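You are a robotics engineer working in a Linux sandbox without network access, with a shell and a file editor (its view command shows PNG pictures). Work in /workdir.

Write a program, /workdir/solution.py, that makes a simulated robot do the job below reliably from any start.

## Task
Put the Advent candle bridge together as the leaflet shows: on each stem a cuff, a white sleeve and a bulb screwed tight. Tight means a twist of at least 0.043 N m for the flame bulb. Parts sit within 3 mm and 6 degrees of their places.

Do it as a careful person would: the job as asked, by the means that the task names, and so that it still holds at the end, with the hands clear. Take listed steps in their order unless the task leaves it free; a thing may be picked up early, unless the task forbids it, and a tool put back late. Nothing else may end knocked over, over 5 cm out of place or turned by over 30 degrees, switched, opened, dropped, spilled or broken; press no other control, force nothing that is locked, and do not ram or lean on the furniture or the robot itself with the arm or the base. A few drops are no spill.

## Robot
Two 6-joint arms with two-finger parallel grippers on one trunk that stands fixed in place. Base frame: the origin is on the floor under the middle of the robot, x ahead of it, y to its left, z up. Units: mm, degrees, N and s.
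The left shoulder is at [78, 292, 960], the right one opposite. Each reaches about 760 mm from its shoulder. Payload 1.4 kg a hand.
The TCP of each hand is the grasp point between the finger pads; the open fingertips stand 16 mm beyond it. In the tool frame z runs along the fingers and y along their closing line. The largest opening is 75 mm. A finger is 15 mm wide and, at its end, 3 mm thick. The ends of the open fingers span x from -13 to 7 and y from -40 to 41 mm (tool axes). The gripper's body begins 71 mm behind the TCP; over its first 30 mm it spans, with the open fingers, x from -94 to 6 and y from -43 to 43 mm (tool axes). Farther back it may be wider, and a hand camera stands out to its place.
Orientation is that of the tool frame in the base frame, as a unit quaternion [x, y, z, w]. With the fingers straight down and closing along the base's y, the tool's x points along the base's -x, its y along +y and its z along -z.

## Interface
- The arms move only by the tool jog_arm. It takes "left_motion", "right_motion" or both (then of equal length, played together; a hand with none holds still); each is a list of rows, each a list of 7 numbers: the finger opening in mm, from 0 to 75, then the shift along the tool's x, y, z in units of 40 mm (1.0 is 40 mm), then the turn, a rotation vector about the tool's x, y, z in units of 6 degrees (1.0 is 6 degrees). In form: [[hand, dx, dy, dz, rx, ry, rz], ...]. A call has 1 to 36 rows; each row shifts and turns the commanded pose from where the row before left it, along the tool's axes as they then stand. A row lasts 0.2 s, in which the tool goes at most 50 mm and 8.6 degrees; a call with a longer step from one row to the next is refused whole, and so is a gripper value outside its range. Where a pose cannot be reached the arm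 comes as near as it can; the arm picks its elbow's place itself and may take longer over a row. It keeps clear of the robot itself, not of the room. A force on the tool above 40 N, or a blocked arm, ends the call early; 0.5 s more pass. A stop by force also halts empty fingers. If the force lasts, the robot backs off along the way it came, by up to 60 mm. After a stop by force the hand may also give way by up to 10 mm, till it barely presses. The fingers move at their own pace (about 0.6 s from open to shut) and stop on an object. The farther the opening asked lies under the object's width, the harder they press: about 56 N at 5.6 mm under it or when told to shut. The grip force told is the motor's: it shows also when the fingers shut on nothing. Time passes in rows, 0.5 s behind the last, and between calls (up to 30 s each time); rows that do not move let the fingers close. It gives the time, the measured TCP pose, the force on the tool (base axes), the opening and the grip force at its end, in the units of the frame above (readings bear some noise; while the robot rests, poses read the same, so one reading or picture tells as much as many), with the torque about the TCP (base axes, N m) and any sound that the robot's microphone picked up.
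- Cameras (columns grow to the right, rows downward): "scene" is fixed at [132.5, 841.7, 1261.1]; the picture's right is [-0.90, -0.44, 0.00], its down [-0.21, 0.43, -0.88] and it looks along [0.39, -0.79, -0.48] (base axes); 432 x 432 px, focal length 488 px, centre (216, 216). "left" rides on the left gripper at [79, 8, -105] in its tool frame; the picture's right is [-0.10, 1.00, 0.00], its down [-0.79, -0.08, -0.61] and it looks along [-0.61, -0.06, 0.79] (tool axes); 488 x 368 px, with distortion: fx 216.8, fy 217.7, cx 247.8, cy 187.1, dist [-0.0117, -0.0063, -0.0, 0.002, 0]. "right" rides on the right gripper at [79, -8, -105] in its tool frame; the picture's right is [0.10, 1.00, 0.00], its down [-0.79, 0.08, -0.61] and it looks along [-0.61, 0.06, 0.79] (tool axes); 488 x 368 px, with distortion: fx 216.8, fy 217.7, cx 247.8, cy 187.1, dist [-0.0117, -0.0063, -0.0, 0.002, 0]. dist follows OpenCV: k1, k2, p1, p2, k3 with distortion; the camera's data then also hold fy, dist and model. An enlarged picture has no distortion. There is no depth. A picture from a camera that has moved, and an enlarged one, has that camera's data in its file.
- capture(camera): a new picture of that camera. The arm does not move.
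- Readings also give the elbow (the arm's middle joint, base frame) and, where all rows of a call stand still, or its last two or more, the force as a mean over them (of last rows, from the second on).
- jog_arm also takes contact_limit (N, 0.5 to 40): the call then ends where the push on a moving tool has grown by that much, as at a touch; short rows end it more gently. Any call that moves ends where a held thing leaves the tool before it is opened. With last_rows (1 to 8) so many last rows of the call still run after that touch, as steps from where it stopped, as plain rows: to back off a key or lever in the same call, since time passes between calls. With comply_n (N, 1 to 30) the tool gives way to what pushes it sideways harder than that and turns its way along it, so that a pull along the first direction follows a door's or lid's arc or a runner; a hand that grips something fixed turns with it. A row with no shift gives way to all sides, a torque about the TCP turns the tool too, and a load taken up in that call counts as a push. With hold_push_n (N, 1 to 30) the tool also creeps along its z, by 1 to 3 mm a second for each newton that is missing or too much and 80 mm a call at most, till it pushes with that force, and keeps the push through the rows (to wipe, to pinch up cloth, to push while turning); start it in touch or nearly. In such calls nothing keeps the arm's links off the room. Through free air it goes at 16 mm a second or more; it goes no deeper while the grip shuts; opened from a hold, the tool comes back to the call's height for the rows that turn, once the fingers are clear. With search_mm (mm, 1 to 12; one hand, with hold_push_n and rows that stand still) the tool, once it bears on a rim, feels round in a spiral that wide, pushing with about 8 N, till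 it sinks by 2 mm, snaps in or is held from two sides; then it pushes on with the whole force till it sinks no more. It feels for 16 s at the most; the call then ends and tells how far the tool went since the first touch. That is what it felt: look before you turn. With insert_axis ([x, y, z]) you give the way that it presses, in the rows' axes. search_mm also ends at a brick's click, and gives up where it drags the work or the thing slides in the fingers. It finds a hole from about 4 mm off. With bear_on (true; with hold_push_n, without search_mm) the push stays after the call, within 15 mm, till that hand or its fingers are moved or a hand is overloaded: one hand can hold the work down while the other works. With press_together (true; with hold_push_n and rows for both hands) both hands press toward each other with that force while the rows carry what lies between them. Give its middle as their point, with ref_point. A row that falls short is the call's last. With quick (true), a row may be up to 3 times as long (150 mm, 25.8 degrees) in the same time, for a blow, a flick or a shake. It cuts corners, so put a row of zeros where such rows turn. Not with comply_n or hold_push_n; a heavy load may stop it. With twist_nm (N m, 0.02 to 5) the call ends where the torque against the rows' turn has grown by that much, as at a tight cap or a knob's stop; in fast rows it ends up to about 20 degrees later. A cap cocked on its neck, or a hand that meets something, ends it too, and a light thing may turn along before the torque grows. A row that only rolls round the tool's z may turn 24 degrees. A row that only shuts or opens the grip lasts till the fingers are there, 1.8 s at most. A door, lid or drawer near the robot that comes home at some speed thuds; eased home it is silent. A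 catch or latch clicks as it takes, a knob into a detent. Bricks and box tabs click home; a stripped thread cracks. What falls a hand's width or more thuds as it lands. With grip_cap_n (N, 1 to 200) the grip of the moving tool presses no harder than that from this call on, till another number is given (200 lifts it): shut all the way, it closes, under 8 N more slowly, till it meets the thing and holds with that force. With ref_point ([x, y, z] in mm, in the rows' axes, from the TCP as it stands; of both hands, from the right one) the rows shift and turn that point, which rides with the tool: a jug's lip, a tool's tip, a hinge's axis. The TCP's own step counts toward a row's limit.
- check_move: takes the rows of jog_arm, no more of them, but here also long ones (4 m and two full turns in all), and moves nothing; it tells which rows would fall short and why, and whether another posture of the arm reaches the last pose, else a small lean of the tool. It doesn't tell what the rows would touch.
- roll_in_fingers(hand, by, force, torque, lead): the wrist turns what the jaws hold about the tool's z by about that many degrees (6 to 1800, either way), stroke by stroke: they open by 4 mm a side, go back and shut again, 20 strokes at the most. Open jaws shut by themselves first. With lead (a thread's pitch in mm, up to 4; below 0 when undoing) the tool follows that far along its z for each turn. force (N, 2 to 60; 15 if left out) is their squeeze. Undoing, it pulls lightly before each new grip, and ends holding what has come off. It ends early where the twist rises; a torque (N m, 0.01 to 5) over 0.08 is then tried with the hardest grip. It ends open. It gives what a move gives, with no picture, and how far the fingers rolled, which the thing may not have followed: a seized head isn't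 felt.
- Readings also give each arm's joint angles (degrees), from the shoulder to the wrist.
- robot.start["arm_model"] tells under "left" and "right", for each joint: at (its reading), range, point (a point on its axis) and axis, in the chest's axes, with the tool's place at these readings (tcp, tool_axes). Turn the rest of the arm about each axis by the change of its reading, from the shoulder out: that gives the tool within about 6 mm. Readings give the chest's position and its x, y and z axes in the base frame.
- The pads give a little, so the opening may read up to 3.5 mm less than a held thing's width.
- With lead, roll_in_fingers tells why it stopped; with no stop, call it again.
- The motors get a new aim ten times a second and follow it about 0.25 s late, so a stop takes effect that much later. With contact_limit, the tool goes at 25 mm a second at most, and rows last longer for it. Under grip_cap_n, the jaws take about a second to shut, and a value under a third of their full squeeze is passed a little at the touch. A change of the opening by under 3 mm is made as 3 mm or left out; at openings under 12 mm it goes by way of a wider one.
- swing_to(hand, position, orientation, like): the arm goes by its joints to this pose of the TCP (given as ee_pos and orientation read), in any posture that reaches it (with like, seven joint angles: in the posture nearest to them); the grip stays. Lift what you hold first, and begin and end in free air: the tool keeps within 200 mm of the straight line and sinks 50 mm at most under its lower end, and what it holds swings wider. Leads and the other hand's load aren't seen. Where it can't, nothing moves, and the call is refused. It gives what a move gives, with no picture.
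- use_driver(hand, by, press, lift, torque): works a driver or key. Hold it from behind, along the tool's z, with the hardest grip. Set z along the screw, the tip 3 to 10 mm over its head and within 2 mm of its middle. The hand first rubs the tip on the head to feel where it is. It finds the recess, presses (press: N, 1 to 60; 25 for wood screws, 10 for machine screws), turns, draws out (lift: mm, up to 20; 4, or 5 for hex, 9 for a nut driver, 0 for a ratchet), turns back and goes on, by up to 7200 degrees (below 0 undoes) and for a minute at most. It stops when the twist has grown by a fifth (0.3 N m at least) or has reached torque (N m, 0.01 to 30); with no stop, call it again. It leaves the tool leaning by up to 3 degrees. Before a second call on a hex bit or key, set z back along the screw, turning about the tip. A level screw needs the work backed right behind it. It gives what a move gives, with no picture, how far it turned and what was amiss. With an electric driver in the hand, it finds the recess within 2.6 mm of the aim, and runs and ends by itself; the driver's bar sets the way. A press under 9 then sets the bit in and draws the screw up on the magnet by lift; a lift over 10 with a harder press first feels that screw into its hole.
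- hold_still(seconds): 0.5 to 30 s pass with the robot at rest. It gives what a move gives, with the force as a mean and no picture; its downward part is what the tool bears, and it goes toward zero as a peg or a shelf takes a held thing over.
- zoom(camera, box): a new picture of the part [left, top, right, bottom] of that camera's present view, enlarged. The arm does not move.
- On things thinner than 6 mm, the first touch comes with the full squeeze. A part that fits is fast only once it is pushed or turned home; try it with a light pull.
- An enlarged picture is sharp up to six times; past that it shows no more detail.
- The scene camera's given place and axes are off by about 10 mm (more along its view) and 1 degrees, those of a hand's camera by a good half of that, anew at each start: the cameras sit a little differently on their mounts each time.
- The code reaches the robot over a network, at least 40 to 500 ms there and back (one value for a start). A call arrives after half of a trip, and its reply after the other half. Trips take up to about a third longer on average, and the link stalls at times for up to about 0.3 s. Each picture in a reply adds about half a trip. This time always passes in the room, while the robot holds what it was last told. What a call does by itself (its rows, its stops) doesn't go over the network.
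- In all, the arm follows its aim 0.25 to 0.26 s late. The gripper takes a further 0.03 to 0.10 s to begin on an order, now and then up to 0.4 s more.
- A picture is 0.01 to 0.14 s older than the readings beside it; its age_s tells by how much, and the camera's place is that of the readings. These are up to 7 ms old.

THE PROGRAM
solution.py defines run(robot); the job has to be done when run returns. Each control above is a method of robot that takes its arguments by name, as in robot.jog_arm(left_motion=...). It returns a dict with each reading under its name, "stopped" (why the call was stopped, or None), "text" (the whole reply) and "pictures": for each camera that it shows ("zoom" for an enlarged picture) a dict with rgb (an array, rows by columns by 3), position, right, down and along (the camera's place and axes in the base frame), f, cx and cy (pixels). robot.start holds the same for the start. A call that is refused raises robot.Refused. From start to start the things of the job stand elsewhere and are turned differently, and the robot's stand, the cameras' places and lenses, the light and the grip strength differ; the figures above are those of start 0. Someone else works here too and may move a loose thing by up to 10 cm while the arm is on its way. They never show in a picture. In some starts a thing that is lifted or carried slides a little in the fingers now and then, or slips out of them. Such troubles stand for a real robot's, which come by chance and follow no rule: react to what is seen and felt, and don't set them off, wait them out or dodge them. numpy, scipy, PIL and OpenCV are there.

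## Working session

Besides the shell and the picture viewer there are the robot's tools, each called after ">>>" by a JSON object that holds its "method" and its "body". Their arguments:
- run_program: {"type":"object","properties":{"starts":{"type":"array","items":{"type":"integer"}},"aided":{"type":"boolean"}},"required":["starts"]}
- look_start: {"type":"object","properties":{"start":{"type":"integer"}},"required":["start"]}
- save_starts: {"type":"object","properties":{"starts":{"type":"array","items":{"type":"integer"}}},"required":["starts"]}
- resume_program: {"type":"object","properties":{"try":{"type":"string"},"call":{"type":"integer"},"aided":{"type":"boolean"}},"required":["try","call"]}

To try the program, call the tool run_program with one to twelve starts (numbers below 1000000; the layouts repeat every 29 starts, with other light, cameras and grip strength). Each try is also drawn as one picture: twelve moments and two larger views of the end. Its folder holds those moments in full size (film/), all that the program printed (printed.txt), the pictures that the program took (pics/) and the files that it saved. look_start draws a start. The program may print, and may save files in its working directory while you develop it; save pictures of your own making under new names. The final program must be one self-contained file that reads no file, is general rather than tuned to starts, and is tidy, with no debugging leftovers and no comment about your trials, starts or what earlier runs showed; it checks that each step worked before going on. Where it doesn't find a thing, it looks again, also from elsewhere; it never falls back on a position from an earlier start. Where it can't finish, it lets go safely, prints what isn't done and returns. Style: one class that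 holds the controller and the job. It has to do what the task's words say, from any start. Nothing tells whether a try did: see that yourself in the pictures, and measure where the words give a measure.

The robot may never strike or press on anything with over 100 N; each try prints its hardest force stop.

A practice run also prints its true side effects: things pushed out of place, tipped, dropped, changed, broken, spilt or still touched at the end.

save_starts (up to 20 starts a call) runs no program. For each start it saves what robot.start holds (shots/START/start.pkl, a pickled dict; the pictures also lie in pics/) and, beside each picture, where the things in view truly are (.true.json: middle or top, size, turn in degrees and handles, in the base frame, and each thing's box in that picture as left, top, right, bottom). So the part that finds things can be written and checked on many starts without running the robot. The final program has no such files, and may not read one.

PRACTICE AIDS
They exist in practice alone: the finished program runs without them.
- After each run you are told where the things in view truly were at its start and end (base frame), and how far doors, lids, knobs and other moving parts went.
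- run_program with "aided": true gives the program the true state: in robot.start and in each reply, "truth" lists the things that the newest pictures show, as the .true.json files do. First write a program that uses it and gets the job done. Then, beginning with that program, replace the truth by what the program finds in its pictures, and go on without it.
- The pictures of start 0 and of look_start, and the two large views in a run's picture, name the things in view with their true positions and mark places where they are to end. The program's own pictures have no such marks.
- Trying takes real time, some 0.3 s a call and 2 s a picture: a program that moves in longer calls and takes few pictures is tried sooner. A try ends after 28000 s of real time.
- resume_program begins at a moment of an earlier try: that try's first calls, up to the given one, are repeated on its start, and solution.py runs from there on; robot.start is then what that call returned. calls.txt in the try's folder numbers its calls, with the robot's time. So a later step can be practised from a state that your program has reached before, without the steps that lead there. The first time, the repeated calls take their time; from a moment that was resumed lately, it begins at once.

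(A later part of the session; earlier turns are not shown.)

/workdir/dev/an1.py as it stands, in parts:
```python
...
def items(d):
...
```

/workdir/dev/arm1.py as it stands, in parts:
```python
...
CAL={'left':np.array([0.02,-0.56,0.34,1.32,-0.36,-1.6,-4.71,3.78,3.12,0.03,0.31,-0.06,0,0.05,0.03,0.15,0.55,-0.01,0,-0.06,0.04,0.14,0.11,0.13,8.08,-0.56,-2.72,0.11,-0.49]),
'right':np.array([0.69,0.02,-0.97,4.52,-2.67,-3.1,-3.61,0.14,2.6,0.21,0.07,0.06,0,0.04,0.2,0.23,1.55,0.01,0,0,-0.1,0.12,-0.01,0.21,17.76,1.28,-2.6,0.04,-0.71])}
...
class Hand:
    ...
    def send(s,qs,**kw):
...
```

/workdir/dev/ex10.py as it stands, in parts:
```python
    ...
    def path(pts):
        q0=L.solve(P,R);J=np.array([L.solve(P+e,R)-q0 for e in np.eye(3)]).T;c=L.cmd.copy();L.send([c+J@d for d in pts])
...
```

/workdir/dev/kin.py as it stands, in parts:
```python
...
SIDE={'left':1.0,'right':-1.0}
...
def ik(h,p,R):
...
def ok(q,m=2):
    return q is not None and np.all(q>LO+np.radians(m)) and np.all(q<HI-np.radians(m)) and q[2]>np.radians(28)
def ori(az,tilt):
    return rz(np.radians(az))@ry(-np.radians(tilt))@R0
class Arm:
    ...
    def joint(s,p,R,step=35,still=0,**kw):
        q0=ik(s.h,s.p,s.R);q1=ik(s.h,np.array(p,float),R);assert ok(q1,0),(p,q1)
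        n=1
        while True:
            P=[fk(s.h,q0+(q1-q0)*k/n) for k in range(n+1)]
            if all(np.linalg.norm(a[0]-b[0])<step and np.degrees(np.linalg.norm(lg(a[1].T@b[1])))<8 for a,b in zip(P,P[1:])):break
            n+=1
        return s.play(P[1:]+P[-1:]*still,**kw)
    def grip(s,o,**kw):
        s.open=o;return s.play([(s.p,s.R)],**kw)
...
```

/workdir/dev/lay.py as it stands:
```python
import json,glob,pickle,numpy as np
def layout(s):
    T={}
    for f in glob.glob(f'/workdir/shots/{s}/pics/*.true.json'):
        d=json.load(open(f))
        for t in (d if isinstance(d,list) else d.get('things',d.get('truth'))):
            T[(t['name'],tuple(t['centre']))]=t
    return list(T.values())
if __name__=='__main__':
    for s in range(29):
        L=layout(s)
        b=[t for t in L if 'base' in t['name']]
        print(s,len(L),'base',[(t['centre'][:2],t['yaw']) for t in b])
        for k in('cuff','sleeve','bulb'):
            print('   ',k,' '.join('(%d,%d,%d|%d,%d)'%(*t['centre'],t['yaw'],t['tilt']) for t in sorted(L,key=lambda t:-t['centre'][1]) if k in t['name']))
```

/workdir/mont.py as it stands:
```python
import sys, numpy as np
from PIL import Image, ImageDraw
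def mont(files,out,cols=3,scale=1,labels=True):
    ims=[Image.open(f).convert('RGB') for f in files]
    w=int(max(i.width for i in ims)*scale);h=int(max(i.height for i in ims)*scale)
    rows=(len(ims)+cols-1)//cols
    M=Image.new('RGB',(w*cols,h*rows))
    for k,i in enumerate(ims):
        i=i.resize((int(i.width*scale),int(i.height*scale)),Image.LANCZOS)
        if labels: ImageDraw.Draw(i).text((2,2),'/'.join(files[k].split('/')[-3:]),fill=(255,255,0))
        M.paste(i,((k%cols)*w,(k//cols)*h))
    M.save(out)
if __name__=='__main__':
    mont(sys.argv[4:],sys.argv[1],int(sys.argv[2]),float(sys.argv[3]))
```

```bash
cd /workdir; python3 dev/lay.py; python3 mont.py tmp/a.png 3 1.3 start0/pics/000_scene.png start0/pics/000_left.png start0/pics/000_right.png; cat dev/exc.py dev/ex8.py dev/ex10.py
```

```text
0 16 base [([470.0, 3.0], 171.0)]
    cuff (430,439,755|78,0) (560,360,755|99,0) (329,262,754|114,25) (543,-184,755|-106,0) (553,-379,753|7,21)
    sleeve (623,431,775|33,0) (452,322,783|-46,0) (407,284,783|-78,0) (622,-249,783|76,0) (329,-376,775|-4,0)
    bulb (509,478,748|80,92) (306,312,748|-129,92) (579,240,747|93,96) (601,-145,747|126,96) (415,-272,755|8,96)
1 16 base [([554.0, 59.0], -89.0)]
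    cuff (457,386,755|-124,0) (668,354,752|-125,21) (367,275,752|61,17) (598,-168,752|172,17) (398,-362,753|99,26)
    sleeve (469,456,783|77,0) (428,444,783|164,0) (620,261,783|37,0) (448,-162,783|64,0) (419,-266,783|99,0)
    bulb (550,474,747|-80,96) (359,385,747|-36,96) (568,368,755|-79,96) (391,-181,747|-8,95) (609,-382,755|-73,96)
2 16 base [([488.0, 85.0], 63.0)]
    cuff (512,523,753|-46,21) (318,403,752|-26,17) (394,364,755|74,0) (560,-178,755|28,0) (562,-331,753|176,24)
    sleeve (623,504,775|-113,0) (504,439,783|27,0) (537,388,783|173,0) (397,-225,783|-84,0) (518,-299,783|161,0)
    bulb (389,456,755|-22,96) (580,438,755|151,96) (571,286,748|-133,92) (406,-185,755|-1,96) (356,-331,749|-36,87)
3 16 base [([483.0, 25.0], 176.0)]
    cuff (490,421,751|-55,16) (408,379,755|22,0) (408,197,754|-36,25) (330,-336,755|169,0) (399,-410,755|87,0)
    sleeve (556,382,783|-162,0) (513,300,783|12,0) (492,210,783|25,0) (519,-327,783|141,0) (589,-337,783|92,0)
    bulb (330,398,748|124,96) (393,315,755|13,96) (608,195,755|-165,96) (328,-163,747|-58,95) (575,-195,747|-92,96)
4 16 base [([476.0, 66.0], 131.0)]
    cuff (415,441,755|13,0) (351,435,755|96,0) (405,291,755|-59,0) (427,-143,755|-177,0) (622,-315,753|73,22)
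    sleeve (639,350,766|24,62) (341,296,783|131,0) (583,272,783|-42,0) (620,-171,783|55,0) (433,-272,783|-147,0)
    bulb (474,488,750|133,84) (633,457,747|-124,96) (361,344,755|-115,96) (453,-329,755|-160,96) (414,-357,747|-73,96)
5 16 base [([472.0, 13.0], 168.0)]
    cuff (383,469,755|-80,0) (594,279,755|-109,0) (384,264,755|-84,0) (385,-198,755|-159,0) (509,-321,755|103,0)
    sleeve (522,361,783|54,0) (565,336,783|46,0) (316,270,775|142,0) (545,-193,783|13,0) (582,-344,783|154,0)
    bulb (563,498,748|37,92) (356,408,755|-120,96) (641,363,748|-6,92) (439,-153,750|46,84) (373,-280,755|-39,96)
6 16 base [([482.0, 47.0], -84.0)]
    cuff (463,478,751|82,16) (325,360,755|-90,0) (380,242,752|89,17) (441,-280,755|-88,0) (359,-377,751|80,17)
    sleeve (619,406,751|87,90) (572,364,775|11,0) (454,328,783|89,0) (526,-272,783|21,0) (442,-408,751|178,90)
    bulb (355,442,755|-83,96) (454,417,755|100,96) (435,220,748|-91,92) (617,-195,747|-5,96) (327,-256,755|-1,96)
7 16 base [([481.0, -255.0], 23.0)]
    cuff (510,227,752|8,17) (398,118,755|97,0) (388,-8,752|-112,17) (318,-486,752|83,20) (539,-604,755|-39,0)
    sleeve (598,128,783|87,0) (348,116,783|-62,0) (294,47,751|-89,90) (555,-402,783|-9,0) (473,-410,783|-178,0)
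    bulb (575,208,756|-59,92) (330,173,755|155,96) (636,87,747|34,96) (304,-424,748|166,92) (530,-491,755|40,96)
8 16 base [([470.0, -262.0], -151.0)]
    cuff (410,159,755|-50,0) (344,76,755|-83,0) (588,10,752|105,19) (396,-473,755|59,0) (339,-600,755|50,0)
    sleeve (451,256,751|1,90) (508,213,783|85,0) (654,70,751|-87,90) (544,-430,783|-105,0) (566,-593,783|-111,0)
    bulb (558,218,755|155,96) (635,106,748|-51,102) (529,-8,748|-119,92) (304,-454,748|-149,104) (478,-612,755|-90,96)
9 16 base [([485.0, -15.0], -71.0)]
    cuff (457,403,751|124,16) (323,341,753|148,22) (359,260,755|-180,0) (545,-327,755|-149,0) (561,-429,747|169,0)
    sleeve (601,418,775|113,0) (431,288,783|-112,0) (622,213,783|-27,0) (536,-259,783|-91,0) (435,-405,783|23,0)
    bulb (623,341,751|50,80) (630,315,751|75,82) (510,215,755|-151,96) (353,-315,755|-133,96) (379,-370,755|-33,96)
10 16 base [([525.0, -8.0], 173.0)]
    cuff (538,470,752|120,21) (380,277,754|119,27) (608,262,755|71,0) (383,-179,755|129,0) (500,-189,755|41,0)
    sleeve (411,444,783|-138,0) (335,406,751|82,90) (568,355,783|152,0) (621,-204,783|-32,0) (512,-279,783|-168,0)
    bulb (601,421,755|-50,96) (422,386,755|-117,96) (547,294,755|-156,96) (464,-309,755|38,96) (567,-344,755|-24,96)
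11 16 base [([447.0, 125.0], -38.0)]
    cuff (289,529,747|19,0) (267,361,751|-152,15) (330,319,755|-86,0) (536,-266,755|-91,0) (278,-310,755|104,0)
    sleeve (413,428,783|18,0) (553,400,783|-67,0) (482,390,783|27,0) (572,-140,751|108,90) (468,-322,783|-66,0)
    bulb (566,505,747|-159,96) (351,438,755|36,96) (381,364,755|10,96) (367,-101,747|-106,95) (541,-119,748|-29,94)
12 16 base [([485.0, 36.0], 8.0)]
    cuff (611,439,753|23,24) (452,306,755|167,0) (340,295,755|-33,0) (437,-153,755|-64,0) (317,-171,747|78,0)
    sleeve (505,550,751|-180,90) (387,502,783|-94,0) (420,428,783|-18,0) (511,-99,783|-116,0) (531,-146,783|-151,0)
    bulb (625,500,748|57,92) (514,374,755|88,96) (621,361,751|-88,111) (564,-264,755|1,96) (406,-279,755|127,96)
13 16 base [([551.0, 21.0], -89.0)]
    cuff (501,359,755|101,0) (369,315,755|115,0) (446,230,755|55,0) (329,-223,754|16,29) (588,-366,755|-180,0)
    sleeve (401,419,783|-134,0) (568,277,783|64,0) (357,255,783|-120,0) (497,-350,783|71,0) (401,-420,783|33,0)
    bulb (606,372,748|-6,92) (491,274,755|-177,96) (325,196,748|-98,92) (530,-251,755|-47,96) (385,-296,755|-84,96)
14 16 base [([468.0, 47.0], 103.0)]
    cuff (520,444,755|-98,0) (315,385,751|180,14) (321,298,751|-22,17) (396,-272,755|-115,0) (599,-282,754|26,28)
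    sleeve (601,423,783|26,0) (427,378,783|-126,0) (427,280,783|34,0) (505,-259,783|-167,0) (492,-322,783|-147,0)
    bulb (373,485,747|25,96) (523,371,755|48,96) (378,335,755|-143,96) (323,-138,748|88,92) (587,-337,755|-158,96)
15 16 base [([523.0, -166.0], 19.0)]
    cuff (664,303,753|-108,24) (465,165,755|-77,0) (419,101,753|57,21) (399,-345,753|-35,25) (499,-521,755|61,0)
    sleeve (338,240,751|-101,90) (584,162,783|-9,0) (617,101,783|-7,0) (370,-481,775|95,0) (558,-490,783|-173,0)
    bulb (469,307,755|130,96) (428,278,755|-146,96) (427,220,755|180,96) (441,-374,755|164,96) (482,-435,755|-158,96)
16 16 base [([434.0, 42.0], 175.0)]
    cuff (317,418,755|-94,0) (328,363,755|171,0) (470,313,755|29,0) (340,-313,755|39,0) (436,-347,752|163,19)
    sleeve (529,379,783|12,0) (435,258,783|-158,0) (573,244,775|-140,0) (476,-152,783|-165,0) (533,-222,783|77,0)
    bulb (289,479,748|33,102) (516,426,755|169,96) (451,382,755|116,96) (381,-143,755|36,96) (436,-234,755|101,96)
17 16 base [([486.0, -16.0], -68.0)]
    cuff (371,371,755|61,0) (597,314,755|-81,0) (317,279,751|93,16) (574,-344,755|13,0) (469,-429,755|-100,0)
    sleeve (567,412,783|13,0) (522,409,783|131,0) (604,366,783|68,0) (499,-282,783|-143,0) (403,-316,783|-103,0)
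    bulb (370,260,755|65,96) (510,257,755|-68,96) (414,186,747|51,96) (583,-395,755|162,96) (312,-425,747|-142,96)
18 16 base [([527.0, 71.0], 39.0)]
    cuff (533,476,752|1,18) (426,389,755|55,0) (570,365,755|124,0) (486,-173,755|12,0) (373,-372,753|49,24)
    sleeve (670,476,775|126,0) (585,448,783|49,0) (367,409,775|180,0) (560,-312,783|95,0) (672,-323,775|40,0)
    bulb (723,318,748|-34,92) (686,288,749|-79,89) (498,236,748|-96,92) (499,-353,755|-163,96) (545,-398,750|-163,110)
19 16 base [([528.0, 82.0], -67.0)]
    cuff (405,454,755|101,0) (614,427,752|-105,20) (340,299,752|152,17) (326,-298,755|67,0) (435,-316,755|177,0)
    sleeve (501,420,783|-118,0) (572,257,751|2,90) (536,255,751|-179,90) (626,-246,751|85,90) (542,-297,783|-56,0)
    bulb (528,501,755|-19,96) (342,484,755|-168,96) (475,286,747|-53,96) (322,-105,755|51,96) (477,-142,755|-178,96)
20 16 base [([486.0, 34.0], -170.0)]
    cuff (623,410,751|-56,16) (524,395,755|-72,0) (333,231,755|112,0) (394,-216,755|125,0) (337,-278,752|-120,18)
    sleeve (389,388,783|38,0) (580,311,783|132,0) (507,192,775|34,0) (517,-235,783|144,0) (556,-447,751|11,90)
    bulb (362,439,748|112,92) (340,386,755|11,96) (589,182,748|-125,102) (586,-365,755|179,96) (407,-405,755|107,96)
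21 16 base [([514.0, 32.0], -158.0)]
    cuff (406,414,755|177,0) (559,406,755|-1,0) (578,298,755|-84,0) (426,-200,755|29,0) (647,-363,751|-138,16)
    sleeve (453,441,783|1,0) (422,302,783|23,0) (375,203,751|179,90) (637,-277,783|143,0) (448,-309,783|138,0)
    bulb (680,481,748|50,92) (642,399,755|-158,96) (603,213,748|-110,92) (556,-276,755|-116,96) (428,-362,755|110,96)
22 16 base [([482.0, 97.0], -137.0)]
    cuff (352,447,755|76,0) (333,310,747|-142,0) (518,296,752|-167,20) (330,-97,753|49,24) (556,-292,755|148,0)
    sleeve (646,515,751|114,90) (499,431,783|-47,0) (462,402,783|-137,0) (429,-183,783|-45,0) (600,-183,783|149,0)
    bulb (393,512,747|86,96) (551,407,755|97,96) (594,307,748|-127,103) (638,-137,748|31,102) (428,-308,748|-123,92)
23 16 base [([531.0, -15.0], 94.0)]
    cuff (544,404,755|-38,0) (608,257,752|27,20) (400,190,752|-9,18) (362,-244,755|34,0) (516,-418,755|-114,0)
    sleeve (509,345,783|66,0) (582,322,783|-48,0) (420,251,783|-111,0) (356,-309,783|-175,0) (596,-326,783|-30,0)
    bulb (505,297,755|134,96) (342,266,755|-76,96) (354,221,755|10,96) (615,-236,755|75,96) (431,-265,755|111,96)
24 16 base [([410.0, 104.0], 151.0)]
    cuff (273,467,753|-94,21) (320,364,755|-89,0) (295,295,755|34,0) (352,-163,755|-146,0) (281,-296,755|21,0)
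    sleeve (550,434,783|-12,0) (382,402,783|-130,0) (571,302,775|26,0) (502,-314,783|8,0) (357,-418,751|-4,90)
    bulb (513,497,749|166,88) (467,446,755|77,96) (418,245,748|-83,90) (315,-221,755|-125,96) (337,-272,755|119,96)
25 16 base [([517.0, 45.0], -55.0)]
    cuff (622,352,752|20,17) (375,291,755|-90,0) (542,265,755|-78,0) (331,-333,755|-104,0) (422,-372,753|157,21)
    sleeve (481,478,775|-178,0) (599,477,775|-38,0) (365,242,775|159,0) (453,-164,783|50,0) (656,-302,751|90,90)
    bulb (415,440,755|-126,96) (393,363,755|-81,96) (397,332,755|-33,96) (517,-177,755|173,96) (495,-299,755|128,96)
26 16 base [([504.0, -68.0], 123.0)]
    cuff (435,352,755|69,0) (350,338,753|137,25) (400,188,755|-90,0) (610,-322,752|14,17) (315,-471,752|-151,19)
    sleeve (555,232,783|166,0) (327,147,775|23,0) (489,110,751|180,90) (411,-366,783|-105,0) (535,-440,783|-115,0)
    bulb (518,321,755|-136,96) (316,268,748|-14,92) (552,-242,748|73,92) (583,-386,755|-111,96)
27 16 base [([460.0, 37.0], -46.0)]
    cuff (565,399,755|138,0) (324,351,753|136,24) (397,307,755|173,0) (439,-244,755|-179,0) (617,-324,753|53,24)
    sleeve (351,409,783|163,0) (650,254,751|90,90) (564,212,783|18,0) (648,-257,751|95,90) (403,-319,783|-71,0)
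    bulb (411,436,748|112,92) (510,278,755|170,96) (297,224,747|118,96) (518,-327,755|34,96) (613,-413,747|151,95)
28 16 base [([530.0, 10.0], 9.0)]
    cuff (412,429,755|18,0) (667,365,752|-112,20) (369,359,752|125,20) (547,-229,755|-121,0) (396,-278,755|-17,0)
    sleeve (582,456,783|137,0) (580,391,783|10,0) (546,206,751|0,90) (547,-295,783|33,0) (639,-333,783|61,0)
    bulb (439,369,755|-128,96) (552,320,755|-4,96) (359,261,748|-157,92) (606,-343,755|30,96) (489,-366,755|-137,96)
up=np.array([0,0,1.])
def near(r,name,p):
    return min([x for x in r['truth'] if name in x['name']],key=lambda x:np.linalg.norm(np.array(x['centre'])-p))
def carry(robot,L):
    X=np.array([470,3,862.]);Y=np.array([345,25,862.]);az,t=-5,40;R=ori(az,t)
    L.grip(45);L.joint(X+64*up,R);L.line(X);L.settle()
    L.grip(0);L.say('shut','base');L.bear(9);L.say('bear','base')
    for z in(5,10,15): L.line(X+z*up);L.say('lift','base')
    print(L.settle());L.say('lifted','base')
    for k in(.2,.4,.6,.8,1): L.line(X+(Y-X)*k+15*up,ori(az-80.7*k,t));L.say('moved','base')
    print(L.settle());L.say('moved','base')
    for z in(5,0): L.line(Y+z*up);L.say('down','base')
    L.bear(0);L.say('rest','base')
    L.grip(45);L.say('open','base');L.line(Y+74*up);L.say('away','base');zoom_scene(robot,Y-70*up,100)
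def run(robot):
    L=Hand(robot,'left');S=np.array([347,151,876.]);L.open=30
    for cap in (0,5,10,15,20,28,40,200):
        L.line(S,ori(20,0));L.settle(n=2)
        if cap: L.grip(0,grip_cap_n=cap);L.say('shut','bulb')
        T=[];G=[];F=[]
        for a in range(20,-81,-10)[1:]:
            r=L.line(S,ori(a,0));T.append(r['left_ft_torque'][2]);G.append(np.degrees(L.cmd-L.q)[5]);F.append(r['left_finger_force'])
            extra=[l for l in r['text'].split('\n') if l.split(':')[0] not in ('t','truth') and not l.startswith(('left','right','chest'))]
            if extra:print(a,str(extra)[:300])
        print(cap,'T',np.array(T),np.mean(T).round(3),'lag',np.mean(G).round(2),np.mean(F).round(1));L.say('end','bulb')
        L.grip(30)
def run(robot):
    L=Hand(robot,'left');R=ori(-20,15);L.open=0;rng=np.random.default_rng(0)
    p,R1=L.pose;t=near(L.last,'sleeve',p);c=R1.T@(t['centre']-p);S=np.array([345.1,86,875]);P=S+35*up-R@c+[-.3,.5,0];print(P,p)
    def depth(): return near(L.last,'sleeve',P)['centre'][2]-910
    def path(pts):
        q0=L.solve(P,R);J=np.array([L.solve(P+e,R)-q0 for e in np.eye(3)]).T;c=L.cmd.copy();L.send([c+J@d for d in pts])
    def circle(r,push): path([[r*(1-k/24)*np.cos(k*np.pi/4),r*(1-k/24)*np.sin(k*np.pi/4),-push*min(1,k/4)] for k in range(1,25)])
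    def star(r,push): path([[r*(k%2)*np.cos(k*1.3),r*(k%2)*np.sin(k*1.3),-push*min(1,k/4)] for k in np.repeat(np.arange(1,15),2)])
    def twist(a,push):
        p,B=fk('left',L.cmd);o=p+B@c;L.send([ik('left',o+rz(w)@(p-o)-push*up*min(1,k/4),rz(w)@B) for k in range(1,17) for w in[np.radians(a)*np.sin(k*np.pi/4)]])
    for name,f in(('circle4',lambda:circle(4,1)),('circle7',lambda:circle(7,1)),('star5',lambda:star(5,1)),('twist10',lambda:twist(10,1))):
        for i in range(8):
            d=np.r_[rng.normal(0,.5,2),0];L.line(P+d+5*up,R);L.settle(.8,3);L.line(P+d-4*up,step=2);a=depth();p1=L.pose[0]-P
            f();b=depth();p2=L.pose[0]-P;F=L.last['left_force'];L.line(L.pose[0]-5*up,step=2);t=near(L.last,'sleeve',P)
            print(name,p1,a,'->',p2,b,F[2],'->',L.pose[0]-P,depth(),t['tilt'],near(L.last,'base',0)['centre']);L.line(L.pose[0]*[1,1,0]+(P[2]+5)*up)
```

View /workdir/tmp/a.png

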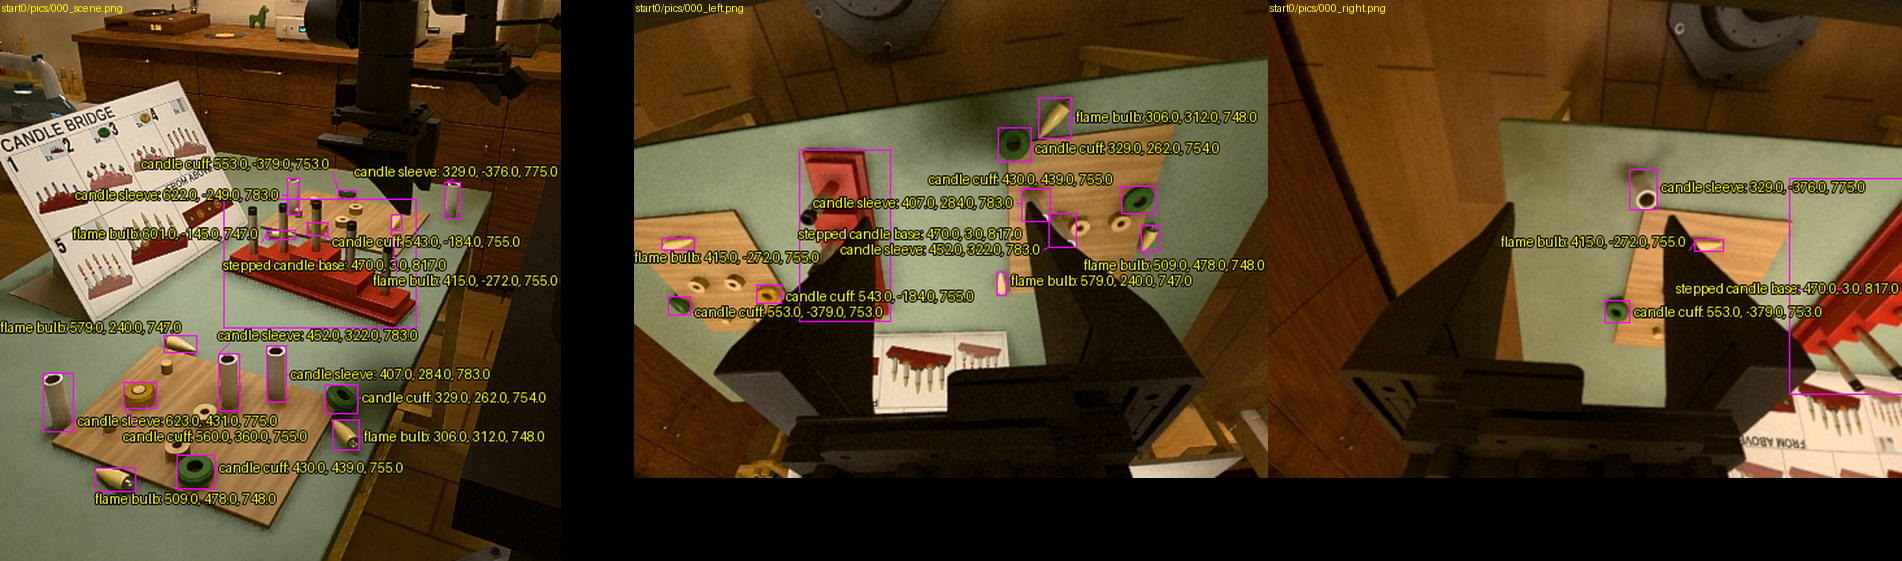

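```bash
cd /workdir; cat > dev/views.py <<'E'
import sys;sys.path.insert(0,'dev')
from kin import *
import cv2
np.set_printoptions(precision=0,suppress=True,linewidth=200)
V=[(330,130,960,-15,8),(400,240,960,-80,-15),(380,40,955,-105,5),(370,130,960,50,10),(500,290,950,-10,22),(430,350,955,95,-10),(330,450,960,15,0),(430,480,955,-85,-20)]
Rc=np.c_[[-.097,.9953,0],[-.787,-.077,-.612],[-.609,-.059,.791]]
xs,ys=np.meshgrid(np.arange(260,741,40),np.arange(620,-61,-40),indexing='ij');X=np.c_[xs.ravel(),ys.ravel(),0*xs.ravel()+755]
best=np.zeros(len(X));cnt=np.zeros(len(X))
for x,y,z,az,t in V:
    R=ori(az,t);p=np.array([x,y,z]);q=ik('left',p,R);print((x,y,z,az,t),ok(q,6),None if q is None else np.degrees(q))
    C=(X-p-R@[79,8,-105])@(R@Rc);u=217*C[:,0]/C[:,2]+248;v=217*C[:,1]/C[:,2]+187
    vis=(C[:,2]>0)&(u>15)&(u<473)&(v>12)&(v<270)&~((v>150)&(abs(u-240)<15+(v-150)*.7))
    d=np.linalg.norm(C,axis=1);vis&=d<480;cnt+=vis;best=np.maximum(best,vis*217/C[:,2])
print(cnt.reshape(xs.shape));print((best*100).reshape(xs.shape))
for P in[(230,520,1000,50,10),(200,480,1000,50,10),(180,520,980,60,10)]:
    q=ik('left',np.array(P[:3]),ori(*P[3:]));print(P,ok(q,6),np.degrees(q))
E
python3 dev/views.py
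```

```text
(330, 130, 960, -15, 8) True [-31.  12.  94.  65.   2.  16.]
(400, 240, 960, -80, -15) True [-22.  27.  79.  82.  13. -57.]
(380, 40, 955, -105, 5) True [-43.  35.  64.  79.  -4. -62.]
(370, 130, 960, 50, 10) True [-26.  18.  87.  73.  10.  76.]
(500, 290, 950, -10, 22) True [-1. 27. 78. 53. -3. -8.]
(430, 350, 955, 95, -10) True [ 19.  26.  81.  76. -10.  76.]
(330, 450, 960, 15, 0) True [ 27.  18.  89.  74.  -0. -12.]
(430, 480, 955, -85, -20) True [ 12.  25.  85.  67.  20. -98.]
[[2. 3. 3. 3. 3. 4. 4. 4. 4. 3. 2. 2. 2. 3. 3. 2. 2. 2.]
 [2. 2. 3. 3. 3. 4. 4. 4. 4. 4. 3. 4. 4. 2. 2. 2. 2. 1.]
 [2. 2. 2. 3. 3. 4. 3. 4. 5. 5. 4. 4. 2. 3. 2. 2. 2. 1.]
 [2. 2. 2. 2. 2. 3. 5. 5. 5. 5. 4. 3. 3. 3. 3. 2. 2. 2.]
 [2. 2. 2. 2. 0. 2. 5. 5. 5. 5. 4. 3. 3. 2. 3. 3. 2. 2.]
 [2. 2. 2. 1. 1. 0. 5. 5. 5. 5. 4. 5. 4. 2. 3. 2. 3. 2.]
 [2. 2. 1. 1. 1. 3. 5. 4. 5. 5. 4. 5. 4. 2. 3. 3. 3. 3.]
 [2. 1. 1. 1. 3. 3. 5. 6. 5. 5. 4. 4. 4. 3. 3. 3. 3. 2.]
 [1. 1. 2. 3. 3. 3. 4. 5. 6. 4. 3. 4. 4. 3. 3. 4. 3. 2.]
 [1. 2. 3. 3. 3. 3. 4. 4. 4. 3. 3. 3. 3. 3. 3. 4. 2. 2.]
 [1. 2. 3. 3. 3. 3. 4. 4. 4. 3. 2. 3. 3. 3. 3. 2. 1. 1.]
 [1. 1. 2. 3. 3. 3. 3. 3. 4. 3. 1. 2. 2. 1. 0. 0. 0. 0.]
 [0. 0. 0. 2. 3. 3. 3. 2. 2. 0. 1. 0. 1. 0. 0. 0. 0. 0.]]
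[[81. 82. 83. 85. 86. 87. 89. 77. 77. 82. 83. 91. 89. 92. 89. 85. 82. 79.]
 [77. 75. 76. 77. 78. 80. 81. 82. 83. 85. 86. 89. 93. 84. 80. 77. 75. 72.]
 [77. 74. 71. 71. 72. 73. 74. 77. 90. 87. 84. 81. 84. 91. 79. 72. 68. 66.]
 [77. 74. 71. 68. 67. 68. 87. 84. 81. 82. 76. 73. 77. 90. 91. 74. 68. 63.]
 [78. 74. 71. 69.  0. 63. 81. 77. 76. 81. 69. 68. 72. 78. 85. 91. 71. 65.]
 [78. 75. 72. 69. 66.  0. 81. 77. 76. 81. 66. 99. 95. 92. 89. 84. 91. 67.]
 [78. 75. 72. 69. 67. 68. 81. 77. 95. 92. 89. 86. 83. 80. 91. 82. 84. 92.]
 [79. 75. 72. 69. 95. 92. 89. 86. 83. 81. 78. 76. 74. 72. 70. 85. 78. 84.]
 [79. 76. 73. 86. 83. 80. 81. 77. 75. 81. 70. 68. 66. 64. 63. 89. 80. 78.]
 [79. 76. 78. 76. 73. 71. 81. 77. 75. 80. 66. 63. 60. 59. 60. 92. 83. 76.]
 [80. 76. 73. 70. 68. 65. 81. 76. 75. 80. 66. 63. 60. 58. 57. 60. 64. 68.]
 [80. 77. 74. 71. 68. 65. 66. 70. 75. 80. 66. 63. 60. 50.  0.  0.  0.  0.]
 [ 0.  0.  0. 71. 68. 66. 66. 70. 75.  0. 66.  0. 47.  0.  0.  0.  0.  0.]]
(230, 520, 1000, 50, 10) True [52.  2. 97. 71. -0. -2.]
(200, 480, 1000, 50, 10) True [ 52.  -9. 107.  72.  -0.  -2.]
(180, 520, 980, 60, 10) True [ 61.  -4. 108.  66.  -0.  -1.]
```

```bash
cd /workdir; cat > dev/ex11.py <<'E'
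import time
VIEWS=[(330,130,960,-15,8),(400,240,960,-80,-15),(380,40,955,-105,5),(370,130,960,50,10),(500,290,950,-10,22),(430,350,955,95,-10),(430,480,955,-85,-20),(330,450,960,15,0)]
def run(robot):
    t0=time.time();data=[];A={h:Hand(robot,h) for h in SIDE}
    for h in CAL: CAL[h]*=0
    def keep(r,tag,a): data.append(dict(tag=tag,h=a.h,pic=list(r['pictures'].values())[0],q=a.q,opening=a.last[a.h+'_opening'],truth=r['truth']))
    def park(a): s=SIDE[a.h];a.joint([230,520*s,1000],ori(50*s,10))
    park(A['right'])
    for h,a in A.items():
        s=SIDE[h]
        for i,(x,y,z,az,t) in enumerate(VIEWS):
            a.joint([x,y*s,z],ori(az*s,t));a.send([a.cmd])
            if i==0:
                keep(robot.zoom(camera=h,box=[130,100,360,273]),'fingers',a);a.grip(30)
                keep(robot.zoom(camera=h,box=[160,110,330,238]),'fingers',a);a.grip(0)
                keep(robot.zoom(camera=h,box=[160,110,330,238]),'fingers',a)
            keep(robot.capture(camera=h),'view',a)
        park(a)
    pickle.dump(data,open('data.pkl','wb'));print(round(t0%10000),round(time.time()%10000))
E
cat dev/kin.py dev/arm1.py dev/ex11.py > solution.py
```

```text
(no output)
```

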